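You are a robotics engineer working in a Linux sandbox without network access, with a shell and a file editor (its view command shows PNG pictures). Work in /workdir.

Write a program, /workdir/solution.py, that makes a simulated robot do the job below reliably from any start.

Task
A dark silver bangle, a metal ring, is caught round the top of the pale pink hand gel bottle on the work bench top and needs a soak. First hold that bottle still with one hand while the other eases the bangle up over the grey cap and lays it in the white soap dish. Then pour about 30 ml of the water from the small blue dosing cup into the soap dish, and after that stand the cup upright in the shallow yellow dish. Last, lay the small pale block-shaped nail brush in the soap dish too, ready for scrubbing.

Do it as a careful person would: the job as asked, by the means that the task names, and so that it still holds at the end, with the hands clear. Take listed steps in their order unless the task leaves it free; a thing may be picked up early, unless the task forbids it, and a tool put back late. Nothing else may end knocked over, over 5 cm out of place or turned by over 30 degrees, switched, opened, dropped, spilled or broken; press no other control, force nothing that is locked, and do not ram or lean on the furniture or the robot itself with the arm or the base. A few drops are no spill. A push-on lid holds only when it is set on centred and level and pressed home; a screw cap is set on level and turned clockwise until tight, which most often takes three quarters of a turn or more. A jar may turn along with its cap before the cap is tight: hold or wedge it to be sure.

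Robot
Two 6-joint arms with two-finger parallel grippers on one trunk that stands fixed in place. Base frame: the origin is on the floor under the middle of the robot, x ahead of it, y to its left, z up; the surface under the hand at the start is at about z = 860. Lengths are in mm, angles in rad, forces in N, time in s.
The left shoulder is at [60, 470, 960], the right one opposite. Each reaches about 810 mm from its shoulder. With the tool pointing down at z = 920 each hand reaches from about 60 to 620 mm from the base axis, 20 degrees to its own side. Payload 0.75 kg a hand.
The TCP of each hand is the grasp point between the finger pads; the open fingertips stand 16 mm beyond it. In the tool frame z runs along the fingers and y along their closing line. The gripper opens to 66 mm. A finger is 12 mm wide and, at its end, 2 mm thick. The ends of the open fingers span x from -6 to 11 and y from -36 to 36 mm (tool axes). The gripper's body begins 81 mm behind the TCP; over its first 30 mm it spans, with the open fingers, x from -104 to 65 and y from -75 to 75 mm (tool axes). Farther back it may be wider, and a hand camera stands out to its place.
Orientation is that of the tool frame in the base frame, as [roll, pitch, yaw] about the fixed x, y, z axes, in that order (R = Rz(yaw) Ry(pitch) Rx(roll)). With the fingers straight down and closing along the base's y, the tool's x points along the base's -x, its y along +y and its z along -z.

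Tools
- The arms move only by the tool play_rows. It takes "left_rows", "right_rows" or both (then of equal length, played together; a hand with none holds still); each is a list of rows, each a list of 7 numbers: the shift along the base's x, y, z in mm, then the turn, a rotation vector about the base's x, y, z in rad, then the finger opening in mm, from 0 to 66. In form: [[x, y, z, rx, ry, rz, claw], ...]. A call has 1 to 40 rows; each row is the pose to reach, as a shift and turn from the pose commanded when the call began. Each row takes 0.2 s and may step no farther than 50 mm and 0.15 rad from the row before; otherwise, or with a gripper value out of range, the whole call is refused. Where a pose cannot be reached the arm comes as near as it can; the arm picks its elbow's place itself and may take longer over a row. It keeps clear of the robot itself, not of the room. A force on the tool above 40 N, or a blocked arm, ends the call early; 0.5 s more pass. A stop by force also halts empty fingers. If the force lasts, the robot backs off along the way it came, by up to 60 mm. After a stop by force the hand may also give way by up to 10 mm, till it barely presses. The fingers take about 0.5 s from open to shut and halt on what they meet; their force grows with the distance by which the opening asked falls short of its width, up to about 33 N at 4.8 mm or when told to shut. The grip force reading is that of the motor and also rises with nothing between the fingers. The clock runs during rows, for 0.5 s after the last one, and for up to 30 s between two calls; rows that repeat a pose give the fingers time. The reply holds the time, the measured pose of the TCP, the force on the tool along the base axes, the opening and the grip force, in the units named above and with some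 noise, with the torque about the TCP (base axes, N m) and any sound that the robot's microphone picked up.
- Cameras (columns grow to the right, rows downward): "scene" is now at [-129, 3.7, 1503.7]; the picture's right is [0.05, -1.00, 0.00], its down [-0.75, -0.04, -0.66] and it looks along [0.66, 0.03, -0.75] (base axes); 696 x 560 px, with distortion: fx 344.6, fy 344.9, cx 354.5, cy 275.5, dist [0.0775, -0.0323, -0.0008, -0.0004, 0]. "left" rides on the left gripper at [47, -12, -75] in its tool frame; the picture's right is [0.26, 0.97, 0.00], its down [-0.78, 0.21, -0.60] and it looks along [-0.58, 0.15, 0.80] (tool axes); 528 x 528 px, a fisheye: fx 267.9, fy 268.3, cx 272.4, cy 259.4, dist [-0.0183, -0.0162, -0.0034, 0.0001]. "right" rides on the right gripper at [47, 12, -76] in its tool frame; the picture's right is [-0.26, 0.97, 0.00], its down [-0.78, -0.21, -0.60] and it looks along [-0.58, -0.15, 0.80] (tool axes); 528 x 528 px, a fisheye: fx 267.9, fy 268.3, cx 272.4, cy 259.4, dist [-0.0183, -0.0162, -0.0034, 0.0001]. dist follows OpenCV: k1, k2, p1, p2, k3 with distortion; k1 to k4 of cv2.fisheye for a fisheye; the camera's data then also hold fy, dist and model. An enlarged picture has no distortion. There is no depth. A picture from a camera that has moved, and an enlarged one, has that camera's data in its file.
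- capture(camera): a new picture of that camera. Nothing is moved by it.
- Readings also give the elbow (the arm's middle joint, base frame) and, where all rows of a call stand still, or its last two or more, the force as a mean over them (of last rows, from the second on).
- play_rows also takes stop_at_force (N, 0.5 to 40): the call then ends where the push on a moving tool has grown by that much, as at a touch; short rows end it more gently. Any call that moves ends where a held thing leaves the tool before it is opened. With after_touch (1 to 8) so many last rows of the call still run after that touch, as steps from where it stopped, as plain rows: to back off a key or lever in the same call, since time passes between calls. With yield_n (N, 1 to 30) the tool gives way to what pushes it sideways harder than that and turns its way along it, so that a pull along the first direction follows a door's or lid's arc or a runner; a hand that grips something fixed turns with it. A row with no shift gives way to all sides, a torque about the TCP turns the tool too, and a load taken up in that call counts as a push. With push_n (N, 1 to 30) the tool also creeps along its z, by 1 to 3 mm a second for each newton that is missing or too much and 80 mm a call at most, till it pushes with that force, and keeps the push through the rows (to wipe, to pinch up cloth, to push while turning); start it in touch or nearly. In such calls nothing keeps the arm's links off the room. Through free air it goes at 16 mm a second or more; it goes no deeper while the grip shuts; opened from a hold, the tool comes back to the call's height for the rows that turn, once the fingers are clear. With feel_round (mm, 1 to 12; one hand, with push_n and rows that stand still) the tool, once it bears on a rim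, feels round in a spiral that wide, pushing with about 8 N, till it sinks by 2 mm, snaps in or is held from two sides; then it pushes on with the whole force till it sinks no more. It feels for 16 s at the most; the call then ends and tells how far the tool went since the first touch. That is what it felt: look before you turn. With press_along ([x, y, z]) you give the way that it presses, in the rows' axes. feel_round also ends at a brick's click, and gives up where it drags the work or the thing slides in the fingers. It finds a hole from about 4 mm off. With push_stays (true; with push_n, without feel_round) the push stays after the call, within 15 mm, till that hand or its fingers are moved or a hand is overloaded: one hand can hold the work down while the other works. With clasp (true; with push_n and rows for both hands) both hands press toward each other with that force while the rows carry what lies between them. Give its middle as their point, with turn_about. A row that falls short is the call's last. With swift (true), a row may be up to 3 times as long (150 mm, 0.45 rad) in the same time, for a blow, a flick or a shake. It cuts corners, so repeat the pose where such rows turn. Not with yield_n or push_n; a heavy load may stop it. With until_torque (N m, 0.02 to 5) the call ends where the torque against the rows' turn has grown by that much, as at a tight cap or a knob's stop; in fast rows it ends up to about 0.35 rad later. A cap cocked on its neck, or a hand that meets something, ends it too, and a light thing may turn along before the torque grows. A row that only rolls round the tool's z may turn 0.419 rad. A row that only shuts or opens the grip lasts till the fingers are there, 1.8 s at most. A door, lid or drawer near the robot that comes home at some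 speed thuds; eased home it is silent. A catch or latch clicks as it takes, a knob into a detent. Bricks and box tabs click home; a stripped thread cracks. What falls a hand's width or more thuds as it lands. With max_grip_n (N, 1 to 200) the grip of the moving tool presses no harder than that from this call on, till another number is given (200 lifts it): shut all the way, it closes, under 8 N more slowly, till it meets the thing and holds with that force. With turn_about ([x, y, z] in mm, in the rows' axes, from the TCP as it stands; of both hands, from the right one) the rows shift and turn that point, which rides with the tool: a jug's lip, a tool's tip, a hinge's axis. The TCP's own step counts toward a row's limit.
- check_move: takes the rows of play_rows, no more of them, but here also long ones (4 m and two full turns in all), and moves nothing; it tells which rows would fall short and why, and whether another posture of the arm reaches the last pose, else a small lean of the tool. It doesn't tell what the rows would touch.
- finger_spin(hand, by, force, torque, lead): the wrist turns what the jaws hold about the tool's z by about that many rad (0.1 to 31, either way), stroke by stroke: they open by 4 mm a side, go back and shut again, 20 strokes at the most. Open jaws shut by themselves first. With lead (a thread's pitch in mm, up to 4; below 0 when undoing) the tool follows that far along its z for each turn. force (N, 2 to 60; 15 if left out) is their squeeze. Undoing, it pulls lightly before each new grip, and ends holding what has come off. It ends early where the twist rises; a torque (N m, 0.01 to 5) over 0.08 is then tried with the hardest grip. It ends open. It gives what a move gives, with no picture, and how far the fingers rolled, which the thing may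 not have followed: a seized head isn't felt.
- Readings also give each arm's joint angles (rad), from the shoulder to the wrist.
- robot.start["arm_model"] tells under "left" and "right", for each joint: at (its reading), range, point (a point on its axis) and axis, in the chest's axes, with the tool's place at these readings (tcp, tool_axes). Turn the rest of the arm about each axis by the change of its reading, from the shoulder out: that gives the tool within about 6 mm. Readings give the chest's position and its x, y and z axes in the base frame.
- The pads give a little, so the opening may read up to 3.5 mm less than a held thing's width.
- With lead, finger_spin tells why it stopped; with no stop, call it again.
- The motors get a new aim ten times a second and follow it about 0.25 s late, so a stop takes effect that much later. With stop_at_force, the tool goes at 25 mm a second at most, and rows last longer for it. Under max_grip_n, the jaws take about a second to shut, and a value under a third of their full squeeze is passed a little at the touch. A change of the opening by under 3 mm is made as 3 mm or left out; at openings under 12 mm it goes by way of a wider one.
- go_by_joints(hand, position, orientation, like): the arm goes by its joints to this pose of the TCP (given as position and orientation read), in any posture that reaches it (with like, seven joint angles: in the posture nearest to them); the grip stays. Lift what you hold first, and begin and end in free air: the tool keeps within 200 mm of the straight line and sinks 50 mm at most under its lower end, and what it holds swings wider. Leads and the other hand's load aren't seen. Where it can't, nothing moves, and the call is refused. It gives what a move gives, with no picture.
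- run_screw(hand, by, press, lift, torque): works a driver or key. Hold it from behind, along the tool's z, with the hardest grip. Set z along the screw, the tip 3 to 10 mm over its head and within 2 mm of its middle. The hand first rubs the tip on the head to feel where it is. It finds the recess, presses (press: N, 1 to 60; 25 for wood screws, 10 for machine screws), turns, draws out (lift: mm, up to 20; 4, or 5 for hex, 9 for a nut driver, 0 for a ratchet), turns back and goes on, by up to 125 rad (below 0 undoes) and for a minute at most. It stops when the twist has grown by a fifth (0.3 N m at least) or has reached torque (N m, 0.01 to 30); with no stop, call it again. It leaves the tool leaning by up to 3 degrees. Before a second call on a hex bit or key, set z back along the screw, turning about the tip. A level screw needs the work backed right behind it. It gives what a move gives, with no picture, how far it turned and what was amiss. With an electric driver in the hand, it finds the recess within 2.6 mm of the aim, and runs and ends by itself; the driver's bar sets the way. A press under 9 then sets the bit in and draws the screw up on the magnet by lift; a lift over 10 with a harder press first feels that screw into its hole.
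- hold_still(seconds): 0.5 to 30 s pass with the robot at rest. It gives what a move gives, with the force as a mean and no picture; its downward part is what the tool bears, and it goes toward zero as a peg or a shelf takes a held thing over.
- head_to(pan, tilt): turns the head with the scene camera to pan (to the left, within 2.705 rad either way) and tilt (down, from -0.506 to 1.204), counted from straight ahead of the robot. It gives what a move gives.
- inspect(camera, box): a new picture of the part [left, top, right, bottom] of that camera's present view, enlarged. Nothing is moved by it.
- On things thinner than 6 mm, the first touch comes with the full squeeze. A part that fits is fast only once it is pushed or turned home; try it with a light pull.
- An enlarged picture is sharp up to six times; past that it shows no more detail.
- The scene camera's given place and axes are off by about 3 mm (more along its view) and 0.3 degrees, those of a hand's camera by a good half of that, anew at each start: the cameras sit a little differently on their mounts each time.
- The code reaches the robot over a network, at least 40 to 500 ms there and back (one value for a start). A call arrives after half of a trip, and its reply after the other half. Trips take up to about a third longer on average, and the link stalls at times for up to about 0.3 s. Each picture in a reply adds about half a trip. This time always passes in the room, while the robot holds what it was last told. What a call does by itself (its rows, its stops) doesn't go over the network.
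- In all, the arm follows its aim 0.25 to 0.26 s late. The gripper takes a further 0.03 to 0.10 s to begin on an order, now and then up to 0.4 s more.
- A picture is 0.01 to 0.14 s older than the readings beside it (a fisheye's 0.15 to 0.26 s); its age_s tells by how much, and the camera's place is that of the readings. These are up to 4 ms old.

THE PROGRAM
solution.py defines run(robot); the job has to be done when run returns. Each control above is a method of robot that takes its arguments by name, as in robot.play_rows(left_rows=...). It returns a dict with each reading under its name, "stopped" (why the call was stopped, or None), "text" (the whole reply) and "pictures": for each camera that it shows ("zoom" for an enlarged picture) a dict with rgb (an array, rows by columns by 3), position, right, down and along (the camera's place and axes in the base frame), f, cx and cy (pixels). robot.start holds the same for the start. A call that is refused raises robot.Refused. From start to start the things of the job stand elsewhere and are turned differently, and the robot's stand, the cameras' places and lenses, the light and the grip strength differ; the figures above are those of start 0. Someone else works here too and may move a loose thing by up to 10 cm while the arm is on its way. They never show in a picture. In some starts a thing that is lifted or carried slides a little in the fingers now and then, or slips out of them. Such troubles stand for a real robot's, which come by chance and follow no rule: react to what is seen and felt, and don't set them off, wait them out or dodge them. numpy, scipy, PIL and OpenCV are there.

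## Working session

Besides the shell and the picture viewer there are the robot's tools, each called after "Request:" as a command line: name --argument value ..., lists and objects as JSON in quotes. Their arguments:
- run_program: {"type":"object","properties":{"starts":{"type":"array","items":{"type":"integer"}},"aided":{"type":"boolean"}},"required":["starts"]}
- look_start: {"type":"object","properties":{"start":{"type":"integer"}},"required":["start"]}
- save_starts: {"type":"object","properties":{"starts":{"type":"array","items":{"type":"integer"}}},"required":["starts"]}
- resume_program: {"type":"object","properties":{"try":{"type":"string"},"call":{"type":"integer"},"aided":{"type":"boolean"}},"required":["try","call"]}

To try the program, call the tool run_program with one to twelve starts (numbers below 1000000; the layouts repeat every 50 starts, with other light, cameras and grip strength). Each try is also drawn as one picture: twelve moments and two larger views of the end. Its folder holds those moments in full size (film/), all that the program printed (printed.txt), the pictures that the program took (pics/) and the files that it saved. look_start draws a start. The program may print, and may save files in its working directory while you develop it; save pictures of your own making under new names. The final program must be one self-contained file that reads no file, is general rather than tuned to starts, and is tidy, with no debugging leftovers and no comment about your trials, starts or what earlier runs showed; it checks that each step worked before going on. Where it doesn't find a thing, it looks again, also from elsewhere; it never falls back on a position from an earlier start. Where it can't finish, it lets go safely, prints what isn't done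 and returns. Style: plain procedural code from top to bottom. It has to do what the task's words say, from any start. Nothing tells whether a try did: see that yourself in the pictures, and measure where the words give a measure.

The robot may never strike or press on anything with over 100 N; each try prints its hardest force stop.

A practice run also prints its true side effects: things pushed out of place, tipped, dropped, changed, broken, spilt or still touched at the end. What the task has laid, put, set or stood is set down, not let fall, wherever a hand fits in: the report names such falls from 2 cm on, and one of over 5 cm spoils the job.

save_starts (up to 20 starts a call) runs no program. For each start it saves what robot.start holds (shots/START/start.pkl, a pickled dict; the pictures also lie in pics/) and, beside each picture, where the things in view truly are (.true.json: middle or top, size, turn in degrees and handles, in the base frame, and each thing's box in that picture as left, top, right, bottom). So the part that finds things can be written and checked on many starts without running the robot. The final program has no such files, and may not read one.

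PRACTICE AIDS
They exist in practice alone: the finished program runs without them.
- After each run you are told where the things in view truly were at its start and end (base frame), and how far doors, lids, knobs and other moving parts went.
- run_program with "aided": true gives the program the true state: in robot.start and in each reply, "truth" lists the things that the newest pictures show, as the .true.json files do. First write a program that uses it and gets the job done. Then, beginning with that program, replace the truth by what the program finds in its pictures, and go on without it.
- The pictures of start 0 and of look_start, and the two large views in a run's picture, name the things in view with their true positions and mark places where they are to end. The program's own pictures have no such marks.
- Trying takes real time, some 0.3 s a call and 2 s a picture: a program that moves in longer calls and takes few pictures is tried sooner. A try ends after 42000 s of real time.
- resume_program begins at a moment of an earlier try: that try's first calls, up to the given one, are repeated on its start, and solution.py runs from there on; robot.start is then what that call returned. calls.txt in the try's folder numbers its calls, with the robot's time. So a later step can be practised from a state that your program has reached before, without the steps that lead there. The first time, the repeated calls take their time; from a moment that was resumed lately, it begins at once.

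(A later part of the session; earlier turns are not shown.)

```bash
cd /workdir && ls && wc -l src/*.py && cat src/a_*.py src/b_*.py
```

```text
dev
pics
runs
shots
solution.py
src
start0
view
  147 src/a_geom.py
  285 src/b_see.py
  124 src/c_arm.py
  167 src/d_plan.py
  298 src/e_look.py
  445 src/f_task.py
 1466 total
"""Take a bangle off a bottle, lay it in a soap dish, pour water on it and add a nail brush.

Lengths are in mm and angles in rad. A pose is a 4 x 4 matrix in the base frame; the pose of a
thing is that of the middle of its foot, the bangle's that of its centre.
"""
import itertools
from types import SimpleNamespace

import cv2
import numpy as np
from scipy.spatial import cKDTree
from scipy.spatial.transform import Rotation

BENCH = 860.0
BENCH_AREA = (150, 660, -460, 520)
UP = np.array([0.0, 0.0, 1.0])

BOTTLE_RADIUS, BOTTLE_HEIGHT, CAP_RADIUS = 29.1, 136.0, 15.3
RING_RADIUS, RING_TUBE, RING_SEAT = 29.6, 4.5, 95.5
CUP_HEIGHT, CUP_FLOOR, CUP_WALL = 54.8, 2.8, 2.0
CUP_FOOT_RADIUS, CUP_RIM_RADIUS = 21.4, 25.7
SOAP_AXES, SOAP_WALL, SOAP_HEIGHT, SOAP_FLOOR = (57.5, 45.0), 3.5, 46.5, 5.0
YELLOW_HEIGHT, YELLOW_FLOOR = 20.0, 3.0
BRUSH_SIZE, BRUSH_HEIGHT = (50.0, 24.0), 13.0
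HEIGHTS = {"bottle": BOTTLE_HEIGHT, "cup": CUP_HEIGHT, "soap dish": SOAP_HEIGHT,
           "yellow dish": YELLOW_HEIGHT, "brush": BRUSH_HEIGHT}
IN_DISH = {"bangle": 12.0, "brush": 16.0}
DOSE = 30.0
TIP = np.array([3.7, 0.0, 15.7])
OPEN = 66.0


class Setback(Exception):
    """Something is not as expected; the step may be tried again after a new look."""


# ---------------------------------------------------------------- geometry

def unit(v):
    v = np.asarray(v, float)
    return v / (np.linalg.norm(v, axis=-1, keepdims=True) + 1e-12)


def turned(vector):
    return cv2.Rodrigues(np.array(vector, float))[0]


def turn_of(matrix):
    return Rotation.from_matrix(matrix[:3, :3]).as_rotvec()


def pose_of(place, turn=np.eye(3)):
    pose = np.eye(4)
    pose[:3, :3], pose[:3, 3] = turn, place
    return pose


def shifted(pose, shift):
    return pose_of(pose[:3, 3] + shift, pose[:3, :3])


def backed(pose, distance):
    return shifted(pose, -distance * pose[:3, 2])


def turned_about(pivot, vector):
    turn = turned(vector)
    return pose_of(pivot - turn @ pivot, turn)


def inverse(pose):
    return np.linalg.inv(pose)


def carried(pose, points):
    return np.asarray(points, float) @ pose[:3, :3].T + pose[:3, 3]


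def heading(angle):
    return np.array([np.cos(angle), np.sin(angle), 0.0])


def bearing(vector):
    return np.arctan2(vector[1], vector[0])


def tilt_of(pose):
    return np.arccos(np.clip(pose[2, 2], -1, 1))


def angle_between(a, b):
    return np.arccos(np.clip(unit(a) @ unit(b), -1, 1))


def gap(a, b):
    return np.linalg.norm(a[:3, 3] - b[:3, 3])


def between(a, b, share):
    turn = turned(share * turn_of(b[:3, :3] @ a[:3, :3].T))
    return pose_of(a[:3, 3] + share * (b[:3, 3] - a[:3, 3]), turn @ a[:3, :3])


def step_between(a, b):
    """The shift and the turn, about the base axes, that lead from one pose to another."""
    return np.r_[b[:3, 3] - a[:3, 3], turn_of(b[:3, :3] @ a[:3, :3].T)]


def stepped(pose, step):
    return pose_of(pose[:3, 3] + step[:3], turned(step[3:]) @ pose[:3, :3])


def tool_turn(azimuth, lean, roll=0.0):
    """Fingers leaning from straight down toward an azimuth; at roll 0 the camera is beneath."""
    return turned(azimuth * UP) @ turned([0, np.pi - lean, 0]) @ turned(roll * UP)


def oval(a, b, z, count=48):
    angle = np.linspace(0, 2 * np.pi, count, endpoint=False)
    return np.stack([a * np.cos(angle), b * np.sin(angle), np.full(count, float(z))], 1)


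def circle(radius, z, count=48):
    return oval(radius, radius, z, count)


def rounded_box(length, width, corner, z):
    points = circle(corner, z, 32) @ turned(np.pi / 32 * UP)
    return points + np.sign(points) * [length / 2 - corner, width / 2 - corner, 0]


def centre_of(name, pose):
    return carried(pose, HEIGHTS.get(name, 0) / 2 * UP)


def cup_radius(z):
    return CUP_FOOT_RADIUS + (CUP_RIM_RADIUS - CUP_FOOT_RADIUS) * z / CUP_HEIGHT


def finger_corners(side, width, back):
    """The corners of a finger's cross-section that far behind its tip, in the tool frame."""
    taper = min(back, 58)
    inner, outer = width / 2 + 0.099 * taper, width / 2 + 2.1 + 0.435 * taper
    return np.array([[x, side * y, TIP[2] - back]
                     for x in (-1.2 - 0.358 * taper, 8.7 + 0.2 * taper) for y in (inner, outer)])


# ---------------------------------------------------------------- pictures

def view_of(picture):
    """A picture with its camera's pose and, for each pixel, how well it has each colour."""
    view = dict(picture)
    axes = Rotation.from_matrix(np.stack([picture[k] for k in ("right", "down", "along")], 1))
    view["pose"] = pose_of(picture["position"], axes.as_matrix())
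    view["smooth"] = cv2.GaussianBlur(picture["rgb"].astype(np.float32), (0, 0), 0.8)
    red, green, blue = cv2.split(np.log(view["smooth"] + 6))
    warm, gold = red - green, green - blue
    wood = (abs(warm - 0.2) < 0.17) & (abs(gold - 0.39) < 0.17) & (green > 4.3)
    if wood.mean() > 0.05:
        warm = warm + np.clip(0.2 - np.median(warm[wood]), -0.1, 0.1)
        gold = gold + np.clip(0.38 - np.median(gold[wood]), -0.1, 0.1)
    light = green - (np.median(green[wood]) if wood.mean() > 0.05 else 5.2)
    lit = ramp(light, -1.0, -0.7)
    pale = ramp(gold, 0.28, 0.16) * ramp(warm + gold, -0.27, -0.15) * lit
    neutral = pale * ramp(warm, 0.17, 0.1)
    view["colour"] = {
        "blue": ramp(warm + gold, -0.08, -0.28) * ramp(light, -1.6, -1.2),
        "yellow": ramp(gold, 0.52, 0.7) * ramp(warm, 0.32, 0.22) * lit,
        "pale": pale,
        "pink": ramp(gold, 0.17, 0.08) * ramp(warm, 0.07, 0.15) * lit,
        "grey": neutral,
        "white": neutral * ramp(light, -0.35, -0.1),
        "dark": ramp(light, -0.45, -0.85),
    }
    view["blueness"] = blue - red
    view["bare"] = np.float32(np.hypot(warm - 0.2, gold - 0.38) < 0.17)
    view["black"] = (light < -0.85) & (warm + gold > -0.2)
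    view["hidden"] = np.zeros(wood.shape, np.uint8)
    return view


def ramp(values, zero, one):
    return np.clip((values - zero) / (one - zero), 0, 1).astype(np.float32)


def project(view, points):
    x, y, z = ((np.atleast_2d(points) - view["pose"][:3, 3]) @ view["pose"][:3, :3]).T
    k = view.get("dist")
    if view.get("model") == "fisheye":
        radius = np.hypot(x, y) + 1e-9
        angle = np.minimum(np.arctan2(radius, z), 1.45)
        scale = angle * np.polyval([k[3], k[2], k[1], k[0], 1], angle ** 2) / radius
        x, y = x * scale, y * scale
    else:
        x, y = x / np.maximum(z, 1), y / np.maximum(z, 1)
        if k is not None:
            r2 = np.minimum(x * x + y * y, 2.5)
            scale = np.polyval([k[4], k[1], k[0], 1], r2)
            x, y = (x * scale + 2 * k[2] * x * y + k[3] * (r2 + 2 * x * x),
                    y * scale + 2 * k[3] * x * y + k[2] * (r2 + 2 * y * y))
    return np.stack([view["f"] * x + view["cx"], view.get("fy", view["f"]) * y + view["cy"]], 1)


def sampled(image, pixels, outside=0):
    pixels = np.clip(pixels, -9999, 9999).astype(np.float32)
    return cv2.remap(image, pixels[..., 0], pixels[..., 1], cv2.INTER_LINEAR,
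                     borderValue=(outside,) * 3)


def hide(view, points):
    """Leave out the part of a view that a convex solid covers."""
    pixels = np.clip(project(view, points), -9999, 9999).astype(np.int32)
    cv2.fillConvexPoly(view["hidden"], cv2.convexHull(pixels), 1)


# ---------------------------------------------------------------- finding things by colour

def patch(points, hole=None):
    """A flat convex patch, with or without a hole, as height and polygons."""
    return points[0, 2], [points[:, :2]] + ([] if hole is None else [hole[:, :2]])


PATCHES = {
    "bottle": [("grey", 0.3, patch(circle(12, BOTTLE_HEIGHT))),
               ("grey", -0.2, patch(circle(29, BOTTLE_HEIGHT), circle(22, 0))),
               ("pale", 0.4, patch(circle(24, 40))),
               ("pale", -0.3, patch(circle(56, 30), circle(46, 0))),
               ("pink", 0.4, patch(circle(27, 25))),
               ("pink", 0.3, patch(circle(20, 70)))],
    "cup": [("blue", 0.6, patch(circle(25, CUP_HEIGHT), circle(17, 0))),
            ("blue", 0.5, patch(circle(19, 20))),
            ("blue", -1.0, patch(circle(56, 30), circle(44, 0)))],
    "soap dish": [("white", 1.0, patch(oval(55, 43, SOAP_HEIGHT), oval(36, 26, 0))),
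                  ("white", -1.0, patch(oval(70, 58, SOAP_HEIGHT), oval(60, 48, 0)))],
    "yellow dish": [("yellow", 1.0, patch(rounded_box(118, 88, 26, YELLOW_HEIGHT),
                                          rounded_box(90, 60, 15, 0))),
                    ("yellow", -1.0, patch(rounded_box(144, 114, 36, YELLOW_HEIGHT),
                                           rounded_box(124, 94, 28, 0)))],
    "brush": [("white", 1.0, patch(rounded_box(42, 16, 1, BRUSH_HEIGHT))),
              ("pale", -1.5, patch(rounded_box(66, 40, 8, BRUSH_HEIGHT),
                                   rounded_box(52, 26, 3, 0)))],
    "bangle": [("dark", 1.3, patch(circle(33, 0), circle(27, 0))),
               ("dark", -0.6, patch(circle(22, 0), circle(14, 0))),
               ("dark", -0.9, patch(circle(46, 0), circle(39, 0)))],
}
OBLONG = ("soap dish", "yellow dish", "brush")
SURE = {"bottle": 0.42, "bangle": 0.42, "cup": 0.47, "soap dish": 0.5, "yellow dish": 0.42,
        "brush": 0.6}


def candidates(view, name, area, level=BENCH, cell=2.0):
    """The places in an area that look most like the thing, as (likeness, pose), best first."""
    margin = 76
    xs = np.arange(area[0] - margin, area[1] + margin, cell)
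    ys = np.arange(area[2] - margin, area[3] + margin, cell)
    grid = np.stack([*np.meshgrid(xs, ys), np.full((len(ys), len(xs)), level)], -1)
    layers = [sampled(view["colour"][colour] * (view["hidden"] == 0),
                      project(view, grid.reshape(-1, 3) + z * UP).reshape(len(ys), len(xs), 2))
              for colour, _, (z, _) in PATCHES[name]]
    yaws = np.radians(np.arange(0, 180, 10) if name in OBLONG else [0])
    half = int(margin / cell)
    scores = np.zeros((len(yaws), len(ys), len(xs)), np.float32)
    for score, yaw in zip(scores, yaws):
        for layer, (_, weight, (_, polygons)) in zip(layers, PATCHES[name]):
            kernel = np.zeros((2 * half + 1, 2 * half + 1), np.float32)
            corners = [(p @ turned(yaw * UP)[:2, :2].T / cell + half) * 16 for p in polygons]
            cv2.fillPoly(kernel, [c.astype(np.int32) for c in corners], 1.0, shift=4)
            score += weight * cv2.filter2D(layer, -1, kernel / kernel.sum())
    best = np.pad(scores.max(0)[half:-half, half:-half], half, constant_values=-1)
    found = []
    for _ in range(3):
        row, column = np.unravel_index(best.argmax(), best.shape)
        yaw = yaws[scores[:, row, column].argmax()]
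        found.append((float(best[row, column]), pose_of(grid[row, column], turned(yaw * UP))))
        cv2.circle(best, (int(column), int(row)), int(30 / cell), -1, -1)
    return found


# ---------------------------------------------------------------- outlines
# An outline is a list of (points, tangents, colour). The colour, where one is named, lies on
# the side to the right of the tangent as the picture shows it.

def hull_outline(points, eye, colour, count=60):
    axis = unit(points.mean(0) - eye)
    across = unit(np.cross(axis, [0.31, 0.53, 0.79]))
    flat = (points - eye) @ np.stack([across, np.cross(axis, across)], 1)
    flat *= 1000 / np.maximum((points - eye) @ axis, 1)[:, None]
    order = cv2.convexHull(flat.astype(np.float32), returnPoints=False).ravel()
    order = np.r_[order, order[0]]
    run = np.r_[0, np.cumsum(np.linalg.norm(np.diff(flat[order], axis=0), axis=1))]
    at = (np.arange(count) + 0.5) / count * run[-1]
    edge = np.searchsorted(run, at) - 1
    start, end = points[order[edge]], points[order[edge + 1]]
    share = (at - run[edge]) / (run[edge + 1] - run[edge])
    return start + share[:, None] * (end - start), unit(end - start), colour


def line_outline(start, end, colour, count):
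    share = np.linspace(0.1, 0.9, count)[:, None]
    return start + share * (end - start), np.tile(unit(end - start), (count, 1)), colour


def part(curve, keep):
    return curve[0][keep], curve[1][keep], curve[2]


def ring_outline(eye):
    centres = circle(RING_RADIUS, 0, 56)
    along = unit(np.cross(UP, centres))
    toward = eye - centres
    toward -= along * np.sum(toward * along, 1, keepdims=True)
    sine = np.minimum(RING_TUBE / np.linalg.norm(toward, axis=1, keepdims=True), 0.9)
    aside = np.cross(along, unit(toward)) * np.sqrt(1 - sine ** 2)
    curves = []
    for side in (1, -1):
        points = centres + RING_TUBE * (unit(toward) * sine + side * aside)
        passing = np.linalg.norm(np.cross(unit(points - eye)[:, None], centres - eye), axis=2)
        curves.append(part((points, -side * along, "dark"), passing.min(1) > RING_TUBE - 0.2))
    return curves


def outline(name, eye):
    """The edges that a thing shows to an eye, in the thing's own frame."""
    if name == "bangle":
        return ring_outline(eye)
    if name == "front of bangle":
        return [part(curve, curve[0][:, :2] @ unit(eye[:2]) > -8) for curve in ring_outline(eye)]
    if name == "bottle":
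        cap = np.vstack([circle(CAP_RADIUS, 120.5), circle(CAP_RADIUS, BOTTLE_HEIGHT - 0.3)])
        body = hull_outline(np.vstack([circle(27, 0.3), circle(BOTTLE_RADIUS, 2.5),
                                       circle(BOTTLE_RADIUS, 80)]), eye, None, 130)
        return [hull_outline(cap, eye, None, 50), part(body, body[0][:, 2] < 79)]
    if name == "cup":
        rim = circle(CUP_RIM_RADIUS, CUP_HEIGHT)
        solid = np.vstack([rim, circle(cup_radius(3), 3), circle(CUP_FOOT_RADIUS - 2, 0.3)])
        curves = [hull_outline(solid, eye, "blue", 90)]
        if eye[2] > CUP_HEIGHT + 10:
            curves.append(hull_outline(circle(CUP_RIM_RADIUS - CUP_WALL, CUP_HEIGHT), eye, None))
        return curves
    if name == "soap dish":
        outer = hull_outline(oval(*SOAP_AXES, SOAP_HEIGHT), eye, "grey", 100)
        inner = hull_outline(oval(*np.subtract(SOAP_AXES, SOAP_WALL), SOAP_HEIGHT), eye, None, 80)
        outward = [np.sum(unit(np.cross(c[1], -UP))[:, :2] * unit(eye - c[0])[:, :2], 1)
                   for c in (outer, inner)]
        return [part(outer, outward[0] < 0.12), part(inner, outward[1] > 0.12)]
    if name == "yellow dish":
        solid = np.vstack([rounded_box(119.5, 89.5, 26, z) for z in (17.5, YELLOW_HEIGHT)])
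        return [hull_outline(solid, eye, "yellow", 100)]
    if name == "brush":
        solid = np.vstack([rounded_box(44, 18, 0.3, z) for z in (10.5, BRUSH_HEIGHT)])
        return [hull_outline(solid, eye, "grey", 70)]
    curves = []
    for side in (-1, 1):
        tip, middle, root = (finger_corners(side, OPEN, back) for back in (0, 25, 45))
        for start, end, count in ((root[0], tip[0], 20), (tip[0], tip[2], 10),
                                  (tip[3], middle[3], 14)):
            curves.append(line_outline(*(start, end)[::side], "dark", count))
    return curves


# ---------------------------------------------------------------- aligning outlines with edges

def edges_near(view, points, tangents, colour, radius):
    """For outline points: the distance in mm to the edge beside each, the change of that
    distance with a shift of the point, the edge's strength and whether the point is in sight."""
    pixels = project(view, points)
    along = unit(project(view, points + 0.1 * tangents) - pixels)
    normal = np.stack([along[:, 1], -along[:, 0]], 1)
    slope = np.stack([np.sum((project(view, points + step) - pixels) * normal, 1)
                      for step in 0.1 * np.eye(3)], 1) / 0.1
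    scale = np.linalg.norm(slope, axis=1) + 1e-9
    reach = float(np.clip(radius * np.median(scale), 1.5, 60))
    offsets = np.arange(-np.ceil(reach) - 3, np.ceil(reach) + 3.1, 0.5)
    lines = pixels[:, None] + normal[:, None] * offsets[None, :, None]
    shade = sum(sampled(view["smooth"], lines + k * along[:, None]) for k in (-2, 0, 2)) / 3
    strength = np.zeros(lines.shape[:2])
    strength[:, 1:-1] = np.linalg.norm(shade[:, 2:] - shade[:, :-2], axis=2)
    strength = strength / (strength + 6)
    if colour:
        share = sampled(view["colour"][colour], lines)
        fall = np.zeros_like(strength)
        fall[:, 5:-5] = np.clip(share[:, :-10] - share[:, 10:], 0, 1)
        strength *= cv2.blur(fall, (3, 1)) if radius > 1.2 else 0.5 + 0.5 * fall.max(1)[:, None]
    rows = np.arange(len(points))
    peak = (strength[:, 1:-1] >= strength[:, :-2]) & (strength[:, 1:-1] >= strength[:, 2:])
    nearness = np.exp(-0.5 * (offsets / reach) ** 2) * (abs(offsets) <= reach)
    merit = strength[:, 1:-1] * peak * nearness[1:-1]
    best = merit.argmax(1) + 1
    before, top, after = (strength[rows, best + k] for k in (-1, 0, 1))
    offset = offsets[best] + 0.25 * np.clip((after - before) / (2 * top - before - after + 1e-9),
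                                            -1, 1)
    beside = lines[:, abs(offsets) <= 3]
    blocked = view["hidden"] if colour == "dark" else view["hidden"] | view["black"]
    in_sight = sampled(blocked, beside, 1).max(1) == 0
    weight = top * (merit.max(1) > 0) * in_sight
    return offset / scale, slope / scale[:, None], weight, in_sight, 1 / scale


def align(view, things, pivot, spread, reach):
    """The rigid motion that lays the outlines of things, given as (name, pose), on the edges
    in a view. spread tells how far it is likely to shift along and turn about the base axes
    at the pivot. Also returns the share of the outlines in sight that is matched."""
    spread = np.maximum(spread, 1e-5)
    state, motion = np.zeros(6), np.eye(4)
    for radius in np.geomspace(reach, 0.7, 9):
        found = []
        for number, (name, pose) in enumerate(things):
            pose = motion @ pose
            eye = carried(inverse(pose), view["pose"][:3, 3])
            for points, tangents, colour in outline(name, eye):
                if len(points):
                    points, tangents = carried(pose, points), tangents @ pose[:3, :3].T
                    found.append((points, np.full(len(points), number),
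                                  *edges_near(view, points, tangents, colour, radius)))
        points, owner, miss, slope, weight, in_sight, pixel = map(np.concatenate, zip(*found))
        jacobian = np.hstack([slope, np.cross(points - pivot - state[:3], slope)])
        noise = np.maximum(0.25 * radius, np.maximum(0.25, 0.5 * pixel))
        change = np.zeros(6)
        for _ in range(4):
            left = (miss - jacobian @ change) / noise
            trust = weight ** 2 / (1 + left ** 2) / noise ** 2 * (2 if radius > 1.2 else 0.5)
            change = np.linalg.solve((jacobian.T * trust) @ jacobian + np.diag(spread ** -2.0),
                                     jacobian.T @ (trust * miss) - state / spread ** 2)
        state += change
        motion = shifted(turned_about(pivot, state[3:]), state[:3])
    left = (miss - jacobian @ change) / np.maximum(0.6, pixel)
    matched = ramp(weight, 0.15, 0.55) * np.exp(-left ** 2)
    shares = np.bincount(owner, matched) / np.maximum(np.bincount(owner, in_sight),
                                                      0.4 * np.bincount(owner))
    return motion, np.prod(shares) ** (1 / len(shares))
```

```bash
cd /workdir && cat src/c_*.py src/d_*.py
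```

```text
# ---------------------------------------------------------------- arms

SHOULDERS = {"left": np.array([60.0, 470.0, 960.0]), "right": np.array([60.0, -470.0, 960.0])}
UPPER_ARM, KINK, FOREARM, WRIST_TO_TCP = 305.9, 0.197, 300.0, 200.0
# How far the readings may be off, in the six joints and in a shift and a turn of the tool,
# and how much of that may change over each mm that the tool goes.
READING_DOUBT = np.diag([0.014, 0.004, 0.004, 0.035, 0.025, 0.036, 4, 4, 4, *[0.012] * 3]) ** 2
DRIFT = READING_DOUBT * np.repeat([0.00004, 0.0006], 6)


def tool_at(side, joints):
    waist, shoulder, elbow, twist, bend, roll = joints
    plane = turned(-waist * UP)
    upper, fore = (plane @ turned([0, shoulder + angle, 0]) for angle in (KINK, elbow))
    turn = fore @ turned(-twist * UP) @ turned([0, bend, 0]) @ turned(-roll * UP)
    return pose_of(SHOULDERS[side] + UPPER_ARM * upper[:, 2] + FOREARM * fore[:, 2]
                   + WRIST_TO_TCP * turn[:, 2], turn)


def wrist_of(side, pose):
    return pose[:3, 3] - WRIST_TO_TCP * pose[:3, 2] - SHOULDERS[side]


def joints_at(side, pose):
    wrist = wrist_of(side, pose)
    fold = np.arccos(np.clip((wrist @ wrist - UPPER_ARM ** 2 - FOREARM ** 2)
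                             / (2 * UPPER_ARM * FOREARM), -1, 0.98))
    upper = (np.arctan2(np.hypot(*wrist[:2]), wrist[2])
             - np.arctan2(FOREARM * np.sin(fold), UPPER_ARM + FOREARM * np.cos(fold)))
    turn = (turned(bearing(wrist) * UP) @ turned([0, upper + fold, 0])).T @ pose[:3, :3]
    return np.array([-bearing(wrist), upper - KINK, fold + KINK, -bearing(turn[:, 2]),
                     tilt_of(turn), np.arctan2(-turn[2, 1], -turn[2, 0])])


def friction_at(side, pose):
    """By how much each joint trails its aim, to either side."""
    shoulder = 0.0055 + 0.00003 * np.hypot(*wrist_of(side, pose)[:2])
    return np.array([0.002, shoulder, 0.007, 0.001, 0.003, 0.001])


def influence(side, pose):
    """How each error of the readings shifts and turns the tool at a pose."""
    joints = joints_at(side, pose)
    steps = [step_between(tool_at(side, joints), tool_at(side, joints + 1e-4 * joint)) / 1e-4
             for joint in np.eye(6)]
    return np.hstack([np.transpose(steps), np.eye(6)])


def new_arm(robot, side):
    """An arm's state. error is what its readings are seen to be off by, and doubt the covariance
    of that. slack is how far each joint's aim is pushed into its friction.
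    mount is the camera's pose on the tool as given, and eye as measured against the open fingers.
    load names the thing in the fingers, and hold is its pose on the tool."""
    arm = SimpleNamespace(robot=robot, side=side, claw=OPEN, error=np.zeros(12),
                          doubt=READING_DOUBT, slack=np.zeros(6), load=None, hold=None)
    take_readings(arm, robot.start)
    view = view_of(robot.start["pictures"][side])
    view["pose"] = arm.mount = inverse(arm.read) @ view["pose"]
    motion, match = align(view, [("fingers", np.eye(4))], np.zeros(3), [3, 3, 3, 0, 0, 0], 6)
    arm.eye = inverse(motion) @ arm.mount if match > 0.5 else arm.mount
    return arm


def take_readings(arm, reply):
    turn = Rotation.from_euler("xyz", reply[arm.side + "_orientation"]).as_matrix()
    arm.read = pose_of(reply[arm.side + "_position"], turn)
    arm.width = reply[arm.side + "_width"]


def tool_of(arm):
    return stepped(arm.read, influence(arm.side, arm.read) @ arm.error)


def play(arm, steps, **options):
    rows = [[*map(float, step), float(arm.claw)] for step in steps]
    reply = arm.robot.play_rows(**{arm.side + "_rows": rows}, **options)
    take_readings(arm, reply)
    if arm.load and arm.width < 2.5:
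        lost, arm.load = arm.load, None
        raise Setback(f"the {lost} has slipped out of the fingers")
    if reply["stopped"]:
        arm.slack = np.zeros(6)
        raise Setback(f"the {arm.side} arm was stopped: {reply['stopped']}")


def move(arm, goal, speed=30.0, rest=1):
    """A smooth, straight move at up to that many mm a row, and so many rows at rest. Each joint
    is aimed ahead by its friction, so that one that turns back does not stick."""
    start, end = arm.read, goal
    for _ in range(3):
        end = stepped(goal, -influence(arm.side, end) @ arm.error)
    step = step_between(start, end)
    length = max(np.linalg.norm(step[:3]), 330 * np.linalg.norm(step[3:]))
    count = int(1.3 * length / speed) + 2
    if count + rest > 37 or np.linalg.norm(step[3:]) > 2.6:
        move(arm, between(tool_of(arm), goal, 0.5), speed, 0)
        return move(arm, goal, speed, rest)
    joints = joints_at(arm.side, start)
    aim = tool_at(arm.side, joints + arm.slack)
    steps = [np.zeros(6)]
    for share in np.linspace(0, 1, count + 1)[1:]:
        pose = between(start, end, share - 0.3 * np.sin(2 * np.pi * share) / (2 * np.pi))
        joints, before = joints_at(arm.side, pose), joints
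        friction = friction_at(arm.side, pose)
        arm.slack = np.clip(arm.slack + 8 * (joints - before), -friction, friction)
        step = step_between(aim, tool_at(arm.side, joints + arm.slack))
        change = step - steps[-1]
        parts = int(max(np.linalg.norm(change[:3]) / 49, np.linalg.norm(change[3:]) / 0.145)) + 1
        steps += list(np.linspace(steps[-1], step, parts + 1)[1:])
    arm.doubt = arm.doubt + length * DRIFT
    play(arm, (steps[1:] + [steps[-1]] * rest)[:40])


def settle(arm, goal, tolerance, tries=3):
    """Move until the tool is within the tolerance, given as one length or along its axes."""
    for _ in range(tries):
        if np.linalg.norm(carried(inverse(goal), tool_of(arm)[:3, 3]) / tolerance) < 1:
            return
        move(arm, goal, 20)


def set_claw(arm, opening, force=None):
    arm.claw = opening
    play(arm, [np.zeros(6)], **({"max_grip_n": force} if force else {}))
# ---------------------------------------------------------------- room to move

def surface(profile, narrowing=1.0):
    """Points all over a round or oval thing whose profile is given as (radius, height)."""
    return np.vstack([oval(radius, narrowing * radius, z, int(1.5 * radius) + 1)
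                      for start, end in zip(profile, profile[1:])
                      for radius, z in np.linspace(start, end,
                                                   int(np.hypot(*np.subtract(end, start)) / 4) + 2)])


def block(low, high, spacing):
    """Points all over a box between two corners."""
    axes = [np.linspace(a, b, int((b - a) / spacing) + 2) for a, b in zip(low, high)]
    points = np.stack(np.meshgrid(*axes), -1).reshape(-1, 3)
    return points[((points == low) | (points == high)).any(1)]


SHAPES = {
    "bottle": surface([(BOTTLE_RADIUS, 0), (BOTTLE_RADIUS, 82), (13, 112), (CAP_RADIUS, 120),
                       (CAP_RADIUS, BOTTLE_HEIGHT), (0, BOTTLE_HEIGHT)]),
    "bangle": np.vstack([circle(RING_RADIUS + x, z) for x, z, _ in circle(RING_TUBE, 0, 8)]),
    "cup": surface([(0, 0), (CUP_FOOT_RADIUS, 0), (CUP_RIM_RADIUS, CUP_HEIGHT)]),
    "soap dish": surface([(0, 0), (42, 0), (SOAP_AXES[0], 34), (SOAP_AXES[0], SOAP_HEIGHT),
                          (SOAP_AXES[0] - SOAP_WALL, SOAP_HEIGHT)], SOAP_AXES[1] / SOAP_AXES[0]),
    "yellow dish": block((-58, -43, 0), (58, 43, YELLOW_HEIGHT), 6),
    "brush": block((-25, -12, 0), (25, 12, BRUSH_HEIGHT), 4),
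}
HAND_PARTS = [block((-26, -76, -104), (26, 76, -66), 20), block((26, -25, -102), (65, 25, -74), 20),
              block((-106, -24, -144), (-26, 24, -98), 20), block((-40, -26, -230), (26, 26, -104), 30)]
HAND = np.vstack(HAND_PARTS)
TRAVEL_HEIGHT = BENCH + 200
COST_LIMIT = 60
PARKED = {"left": np.array([300.0, 480.0, 1150.0]), "right": np.array([300.0, -480.0, 1150.0])}


def finger_points(width):
    return np.vstack([finger_corners(side, width, back) for side in (-1, 1)
                      for back in (0, 4, 8, 13, 19, 26, 34, 43, 53, 65, 78)])


def load_points(name, hold):
    return carried(hold, SHAPES[name][::3]) if name else np.zeros((0, 3))


def end_points(arm, width):
    return np.vstack([finger_points(width), load_points(arm.load, arm.hold)])


def room_for(job, arm, touched):
    """What the hand's body must keep clear of, and what its fingers and their load must."""
    other = job.right if arm is job.left else job.left
    points = {name: carried(pose, SHAPES[name]) for name, pose in job.things.items()}
    points["hand"] = carried(tool_of(other), np.vstack([HAND, finger_points(other.width)]))
    return (cKDTree(np.vstack(list(points.values()))),
            cKDTree(np.vstack([p for name, p in points.items() if name not in touched])))


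def strain(side, poses):
    """How near a series of poses takes the arm to its limits; about 1 is still easy."""
    joints = np.array([joints_at(side, pose) for pose in poses])
    reach = np.linalg.norm([wrist_of(side, pose) for pose in poses], axis=1)
    excess = np.array([(reach.max() - 550) / 22, (reach.max() - 588) / 3, (240 - reach.min()) / 40,
                       (0.42 - joints[:, 4].min()) / 0.12, (joints[:, 4].max() - 1.9) / 0.1,
                       (abs(joints[:, [3, 5]]).max() - 2.4) / 0.2,
                       (abs(np.diff(joints, axis=0)).max(initial=0) - 1.4) / 0.5])
    return np.sum(np.maximum(excess, 0) ** 2)


def crowding(job, room, poses, ends):
    """How near a series of poses takes the hand, and the points at its end, to other things."""
    body, ends = (np.vstack([carried(pose, points) for pose in poses]) for points in (HAND, ends))

    def nearest(tree, points):
        return min(tree.query(points, distance_upper_bound=50)[0].min(), 50)

    clutter = nearest(job.clutter, np.vstack([body, ends]))
    shares = np.array([nearest(room[0], body) / 26, nearest(room[1], ends) / 14,
                       (body[:, 2].min() - BENCH) / 24])
    return (np.sum(14 * np.maximum(1 - shares, 0) ** 2 + 30 * np.maximum(1 - 2 * shares, 0) ** 2)
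            + 4 * (1 - clutter / 50) ** 2 + 12 * max(1 - clutter / 18, 0) ** 2)


def best_of(job, side, room, options, ends, limit=np.inf):
    """The best of some options, each given as (cost, poses), with strain and crowding added.
    After a setback the costs are shaken up, so that the same way is not tried again."""
    shake = 3 * job.attempt * np.random.default_rng(job.attempt).random(len(options))
    options = [(cost + extra, poses) for (cost, poses), extra in zip(options, shake)]
    best = (limit, None)
    for cost, poses in sorted(options, key=lambda option: option[0]):
        if cost < best[0]:
            cost += strain(side, poses)
        if cost < best[0]:
            cost += crowding(job, room, poses, ends)
        if cost < best[0]:
            best = (cost, poses)
    return best


def cheapest(job, arm, options, width, touched=(), limit=COST_LIMIT):
    room = room_for(job, arm, touched)
    _, poses = best_of(job, arm.side, room, options, end_points(arm, width), limit)
    if poses is None:
        raise Setback(f"the {arm.side} hand finds no free way")
    return poses


def effort(start, end):
    return np.linalg.norm(step_between(start, end)[3:]) + gap(start, end) / 200


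def way(start, end, count=4):
    return [between(start, end, share) for share in np.linspace(0, 1, count)]


def travel(arm, goal):
    """Move high above the things; by way of the parking place where a joint would wrap round."""
    joints = np.array([joints_at(arm.side, pose) for pose in way(tool_of(arm), goal, 30)])
    if abs(np.diff(joints, axis=0)).max() > 1.5 and arm.load != "cup":
        twist = (joints[0, 5] + joints[-1, 5] + joints[0, 3] + joints[-1, 3]) / 2
        halfway = between(tool_of(arm), goal, 0.5)[:3, 3]
        place = SHOULDERS[arm.side] + 400 * heading(bearing(halfway - SHOULDERS[arm.side]))
        azimuth = bearing(place - SHOULDERS[arm.side])
        move(arm, pose_of(place + 150 * UP, tool_turn(azimuth, 0.2, -np.clip(twist, -2, 2))), 45, 0)
    move(arm, goal, 22 if arm.load == "cup" else 45, 2)


def rise(job, arm):
    """Take the hand up to where it can travel, drawing it back as far as it needs."""
    start = tool_of(arm)
    if start[2, 3] < TRAVEL_HEIGHT - 12:
        top = shifted(start, (TRAVEL_HEIGHT - start[2, 3]) * UP)
        options = [(np.linalg.norm(shift) / 100, way(start, shifted(top, shift), 7)[1:])
                   for radius in (0, 30, 60, 100) for shift in circle(radius, 0, 8)]
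        goal = cheapest(job, arm, options, arm.width, limit=np.inf)[-1]
        move(arm, goal, 22 if arm.load == "cup" else 40, 0)


def park(job, arm):
    """Take the hand out of the scene camera's way; a cup stays upright."""
    rise(job, arm)
    goal = pose_of(PARKED[arm.side], tool_turn(0, 0))
    if arm.load == "cup":
        goal = pose_of(PARKED[arm.side] + [130, -60, -40], cup_turn(arm, -0.3))
    if gap(tool_of(arm), goal) > 30:
        travel(arm, goal)


def cup_turn(arm, azimuth):
    """The tool's turn that holds its cup upright, with the fingers toward an azimuth."""
    turn = arm.hold[:3, :3].T
    return turned((azimuth - bearing(turn[:, 2])) * UP) @ turn


def lookout(job, arm, name, near):
    """A pose at travel height from which the hand's camera sees a thing, with a free way down."""
    forward = heading(bearing(near[:3, 2] + 0.2 * unit(near[:3, 3] - SHOULDERS[arm.side])))
    best_sight = [0.14 if arm.load == "cup" else -0.12, 0, 1]
    options = []
    pitches = (0,) if arm.load == "cup" else (-0.25, 0, 0.25, 0.5)
    left = np.cross(UP, forward)
    for pitch, back, aside in itertools.product(pitches, range(-30, 200, 30), range(-60, 61, 30)):
        pose = pose_of([*(near[:3, 3] - back * forward + aside * left)[:2], TRAVEL_HEIGHT],
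                       turned(pitch * left) @ near[:3, :3])
        sight = carried(inverse(pose), centre_of(name, job.things[name])) - arm.eye[:3, 3]
        options.append(((angle_between(sight, best_sight) / 0.3) ** 2 + abs(back) / 150
                        + abs(aside) / 50 + abs(pitch), way(pose, near, 6)))
    return cheapest(job, arm, options, arm.width)[0]
```

```bash
cd /workdir && cat src/e_*.py
```

```text
# ---------------------------------------------------------------- taking pictures

def scene_view(job):
    return view_of(job.robot.capture(camera="scene")["pictures"]["scene"])


def zoom_on(job, scene, point):
    """An enlarged picture of the scene round a point."""
    size = np.array([116, 94])
    corner = np.clip(project(scene, point)[0] - size / 2, 0, scene["hidden"].shape[::-1] - size)
    box = [int(value) for value in (*corner, *(corner + size))]
    return view_of(job.robot.inspect(camera="scene", box=box)["pictures"]["zoom"])


def hand_view(arm):
    """A picture from the hand, without the part that the hand itself covers."""
    view = view_of(arm.robot.capture(camera=arm.side)["pictures"][arm.side])
    arm.read = view["pose"] @ inverse(arm.mount)
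    view["pose"] = tool_of(arm) @ arm.eye
    for side, back in itertools.product((-1, 1), range(0, 80, 20)):
        hide(view, carried(tool_of(arm), [*finger_corners(side, arm.width, back),
                                          *finger_corners(side, arm.width, back + 20)]))
    view["hidden"] = cv2.dilate(view["hidden"], np.ones((5, 5), np.uint8))
    rows, columns = np.indices(view["hidden"].shape)
    view["hidden"][(np.hypot(rows - 264, columns - 264) > 258) | (rows > 440)] = 1
    return view


def fit(view, things, spread, search=0):
    """The motion that best lays things, given as (name, pose), on the view, and the share of
    their outlines that it matches. Guesses are tried up to search mm across the line of sight."""
    centre = centre_of(*things[0])
    sight = unit(centre - view["pose"][:3, 3]) if spread[2] else UP
    across = unit(np.cross(sight, view["pose"][:3, 1]))

    def merit(result):
        distance = np.linalg.norm(carried(result[0], centre) - centre)
        return result[1] - 0.08 * (distance / max(search, 18)) ** 2

    def best_round(start, radii, reach):
        results = []
        for radius in radii:
            for x, y, _ in circle(radius, 0, max(radius * 2 // 3, 6) if radius else 1):
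                guess = shifted(start, x * across + y * np.cross(sight, across))
                motion, match = align(view, [(name, guess @ pose) for name, pose in things],
                                      carried(guess, centre), spread, reach)
                results.append((motion @ guess, match))
        return max(results, key=merit)

    rough = best_round(np.eye(4), range(0, int(search) + 1, 9), 7)
    fine = best_round(rough[0], (0, 4) if search else (0,), 3)
    return fine if merit(fine) > merit(rough) - 0.02 else rough


def standing(name):
    """How far a thing that stands on the bench may be from a guess."""
    return [7, 7, 0, 0, 0, 0.15 * (name in OBLONG)]


# ---------------------------------------------------------------- surveying the bench

def likely_places(view, name, area=BENCH_AREA):
    level = BENCH + RING_TUBE * (name == "bangle")
    return [pose for likeness, pose in candidates(view, name, area, level) if likeness > 0.2]


def placed(job, view, name, guess):
    """The match and the pose of a thing that stands near a guess, however it is turned."""
    level = BENCH + RING_TUBE * (name == "bangle")
    if name == "cup" and gap(guess, job.things.get("yellow dish", np.eye(4))) < 40:
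        level += YELLOW_FLOOR
    if name == "yellow dish" and "cup" in job.things:
        hide(view, carried(job.things["cup"], SHAPES["cup"]))
    best = (0, None)
    for yaw in bearing(guess[:, 0]) + np.radians([0, 30, -30, 60, -60, 90]):
        pose = pose_of([*guess[:2, 3], level], turned(yaw * UP))
        motion, match = fit(view, [(name, pose)], standing(name), 27)
        if match > best[0]:
            best = (match, motion @ pose)
        if name not in OBLONG or match > SURE[name] + 0.08:
            break
    return best


def seen_from_head(job, scene, name):
    """The pose of a thing that stands on the bench, or None."""
    best = (SURE[name], None)
    for guess in ([job.things[name]] if name in job.things else []) + likely_places(scene, name):
        match, pose = placed(job, zoom_on(job, scene, centre_of(name, guess)), name, guess)
        if match > best[0]:
            best = (match, pose)
        if match > SURE[name] + 0.08:
            break
    return best[1]


def seen_from_above(job, name):
    """The same, from a free hand that looks down on one part of the bench after another."""
    for arm, side in ((job.left, 1), (job.right, -1)):
        if arm.load or arm is job.holder:
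            continue
        for x, y in np.array([[300, 280], [300, 70], [480, 70], [480, 280]]) * [1, side]:
            outward = bearing([x, y, 0] - SHOULDERS[arm.side])
            travel(arm, pose_of([x, y, TRAVEL_HEIGHT] - 60 * heading(outward),
                                tool_turn(outward, 0.35)))
            view = hand_view(arm)
            for guess in likely_places(view, name, (x - 130, x + 130, y - 130, y + 130)):
                match, pose = placed(job, view, name, guess)
                if match > SURE[name] + 0.2:
                    park(job, arm)
                    return pose
        park(job, arm)
    return None


def unmoved(job, scene, name):
    if name not in job.things:
        return False
    pose = job.things[name]
    motion, match = fit(scene, [(name, pose)], standing(name))
    return match > 0.6 and gap(motion @ pose, pose) < 6


def seen_on_bottle(job, scene):
    seat = shifted(job.things["bottle"], RING_SEAT * UP)
    motion, match = fit(zoom_on(job, scene, seat[:3, 3]), [("bangle", seat)], [1, 1, 1, 0.1, 0.1, 0])
    if match < SURE["bangle"]:
        return None
    return seat if tilt_of(motion) < 0.08 else motion @ seat


def seen_in_soap_dish(job, scene, name):
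    """In the white dish the bangle shows by its darkness, and the brush by its wooden back."""
    dish = job.things["soap dish"]
    zoom = zoom_on(job, scene, centre_of("soap dish", dish))
    hide(zoom, carried(dish, oval(*np.subtract(SOAP_AXES, SOAP_WALL + 2), SOAP_HEIGHT)))
    sign = -np.log(zoom["smooth"][..., 1] + 6) if name == "bangle" else -2 * zoom["blueness"]
    sign = sign[zoom["hidden"] > 0]
    seen = np.mean(sign > np.median(sign) + 0.5) > 0.008
    return shifted(dish, IN_DISH[name] * UP) if seen else None


def find(job, scene, name):
    """Look for a thing wherever the job so far may have brought it."""
    pose = None
    if name == "bangle" and "bottle" in job.things and name not in job.laid:
        pose = seen_on_bottle(job, scene)
    if pose is None and name in job.lifted and name in IN_DISH:
        pose = seen_in_soap_dish(job, scene, name)
    return seen_from_head(job, scene, name) if pose is None else pose


def survey(job, *needed):
    """Find the things anew, with the hands out of the way; search on for those needed."""
    for arm in (job.left, job.right):
        if arm is not job.holder:
            park(job, arm)
    scene = scene_view(job)
    for name in ("bottle", "soap dish", "bangle", "cup", "yellow dish", "brush"):
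        if name in (job.left.load, job.right.load) or name == "bottle" and job.holder:
            continue
        if name not in needed and (name in job.laid or unmoved(job, scene, name)):
            continue
        pose = find(job, scene, name)
        if pose is None and name in needed:
            pose = seen_from_above(job, name)
            if pose is None:
                raise Setback(f"the {name} is not found")
        if pose is not None:
            job.things[name] = pose
    if not job.holder:
        job.clutter = clutter_in(job, scene)
    return scene


def clutter_in(job, scene):
    """Points that fill all the room which unknown things on the bench may take up."""
    for name, pose in job.things.items():
        hide(scene, carried(pose, SHAPES[name]))
    known = cv2.dilate(scene["hidden"], np.ones((9, 9), np.uint8))
    grid = np.moveaxis(np.mgrid[100:780:6, -480:500:6, BENCH:BENCH + 1][..., 0], 0, -1)

    def seen_at(image, z):
        pixels = project(scene, grid.reshape(-1, 3) + z * UP)
        return sampled(image, pixels.reshape(len(grid), -1, 2))

    bare = seen_at(scene["bare"], 0)
    taken = np.uint8((bare < 0.4) & (np.cumsum(bare > 0.9, 0) > 5) & (seen_at(known, 0) == 0))
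    taken = cv2.morphologyEx(taken, cv2.MORPH_OPEN, np.ones((2, 2), np.uint8)) > 0
    points = [np.zeros((1, 3))]
    for z in range(0, 160, 12):
        taken &= seen_at(scene["bare"], z) < 0.6
        points.append(grid[taken] + z * UP)
    return cKDTree(np.vstack(points))


def lies_in(job, name, dish, radius):
    place = centre_of(name, job.things[name]) - job.things[dish][:3, 3]
    return np.hypot(*place[:2]) < radius and place[2] < SOAP_HEIGHT


def on_bottle(job):
    return "bangle" in job.things and gap(
        job.things["bangle"], shifted(job.things["bottle"], RING_SEAT * UP)) < 30


# ---------------------------------------------------------------- steering a hand by sight

def check_load(arm, view):
    """Find out whether the load has slid in the fingers, and leave it out of the view."""
    own = {**view, "pose": arm.eye}
    if arm.load == "cup":
        own["hidden"] = own["black"] = np.zeros_like(view["hidden"])
    _, unmoved = fit(own, [(arm.load, arm.hold)], [0.2, 0.2, 0.2, 0, 0, 0])
    best, held = max(unmoved + 0.08, SURE[arm.load]), arm.hold
    pivot, swings = centre_of(arm.load, held), [(0, 0, 9), (0, -0.15, 0), (0, 0.15, 0)]
    if arm.load == "bangle":
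        pivot = TIP - 5 * UP
        swings = itertools.product((0, -0.15, 0.15, -0.3, 0.3), (0, -0.2, 0.2), (0,))
    for droop, pitch, search in swings:
        guess = turned_about(pivot, [droop, pitch, 0]) @ held
        motion, match = fit(own, [(arm.load, guess)], [4, 1.5, 4, 0.15, 0.25, 0.08], search)
        if match > best:
            best, arm.hold = match, motion @ guess
    points = carried(tool_of(arm) @ arm.hold, SHAPES[arm.load])
    if arm.load == "bangle":
        sections = points.reshape(8, -1, 3)
        for k in range(sections.shape[1]):
            hide(view, sections[:, [k - 1, k]].reshape(-1, 3))
    else:
        hide(view, points)


def look(job, arm, name):
    """Correct where the hand is taken to be by where its camera sees a thing."""
    view, things = hand_view(arm), [(name, job.things[name])]
    if arm.load:
        check_load(arm, view)
    if name in ("bottle", "bangle") and on_bottle(job):
        things = [("front of bangle", job.things["bangle"]), ("bottle", job.things["bottle"])]
        things = things[::-1] if name == "bottle" else things
    centre = centre_of(*things[0])
    effect = influence(arm.side, arm.read)
    effect[:3] += np.cross(effect[3:].T, centre - tool_of(arm)[:3, 3]).T
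    expected = effect @ arm.doubt @ effect.T
    limit = np.sqrt(3 * np.trace(expected[:3, :3])) + 14
    motion, match = fit(view, things, [10, 10, 10, 0.05, 0.05, 0.08 * (name in OBLONG)],
                        min(limit, 45))
    miss = np.r_[centre - carried(motion, centre), -turn_of(motion)]
    if match < SURE[name] or np.linalg.norm(miss[:3]) > limit:
        arm.doubt = arm.doubt + READING_DOUBT / 3
        raise Setback(f"the {arm.side} hand does not see the {name} where it was")
    sight = centre - view["pose"][:3, 3]
    noise = np.diag([0.4, 0.4, 0.4, 0.025, 0.025, 0.035 if name in OBLONG else 9]) ** 2
    noise[:3, :3] += np.outer(sight, sight) * 0.008 ** 2
    gain = arm.doubt @ effect.T @ np.linalg.inv(expected + noise)
    arm.error = arm.error + gain @ miss
    arm.doubt = arm.doubt - gain @ effect @ arm.doubt + 100 * DRIFT


# ---------------------------------------------------------------- water

def cup_cells():
    """Points spread evenly through the inside of the cup, and the ml that each stands for."""
    low, high = np.array([[-24, -24, CUP_FLOOR], [24, 24, CUP_HEIGHT]])
    points = low + (high - low) * (np.arange(30000)[:, None] * [0.81917, 0.67104, 0.5497] % 1)
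    inside = np.hypot(*points[:, :2].T) < cup_radius(points[:, 2]) - CUP_WALL
    return points[inside], np.prod(high - low) / 1000 / len(points)


CUP_CELLS, CELL_ML = cup_cells()


def water_under(cup, level):
    return CELL_ML * np.sum(carried(cup, CUP_CELLS)[:, 2] < level)


def lip_of(cup):
    rim = carried(cup, circle(CUP_RIM_RADIUS - CUP_WALL, CUP_HEIGHT, 120))
    return rim[rim[:, 2].argmin()]


def water_seen(view, cup):
    """The ml in the cup, from the line where its far wall turns from blue to grey."""
    eye = carried(inverse(cup), view["pose"][:3, 3])
    wall = np.array([z * UP + (cup_radius(z) - CUP_WALL) * heading(bearing(-eye) + angle)
                     for z in np.arange(CUP_FLOOR, CUP_HEIGHT - 1.5, 0.2)
                     for angle in np.linspace(-0.6, 0.6, 25)])
    at_rim = wall + (eye - wall) * (CUP_HEIGHT - wall[:, 2:]) / (eye[2] - wall[:, 2:])
    wall = carried(cup, wall[np.hypot(*at_rim[:, :2].T) < CUP_RIM_RADIUS - CUP_WALL - 1.5])
    blueness = sampled(view["blueness"], project(view, wall)[None])[0]
    levels, steps = np.arange(wall[:, 2].min(), wall[:, 2].max(), 0.1), []
    for level in levels:
        above, below = (blueness[abs(wall[:, 2] - level - side) < 1.5] for side in (1.5, -1.5))
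        steps.append(above.mean() - below.mean() if min(len(above), len(below)) > 60 else 0)
    return water_under(cup, levels[np.argmax(steps)]) if max(steps) > 0.1 else 0.0
```

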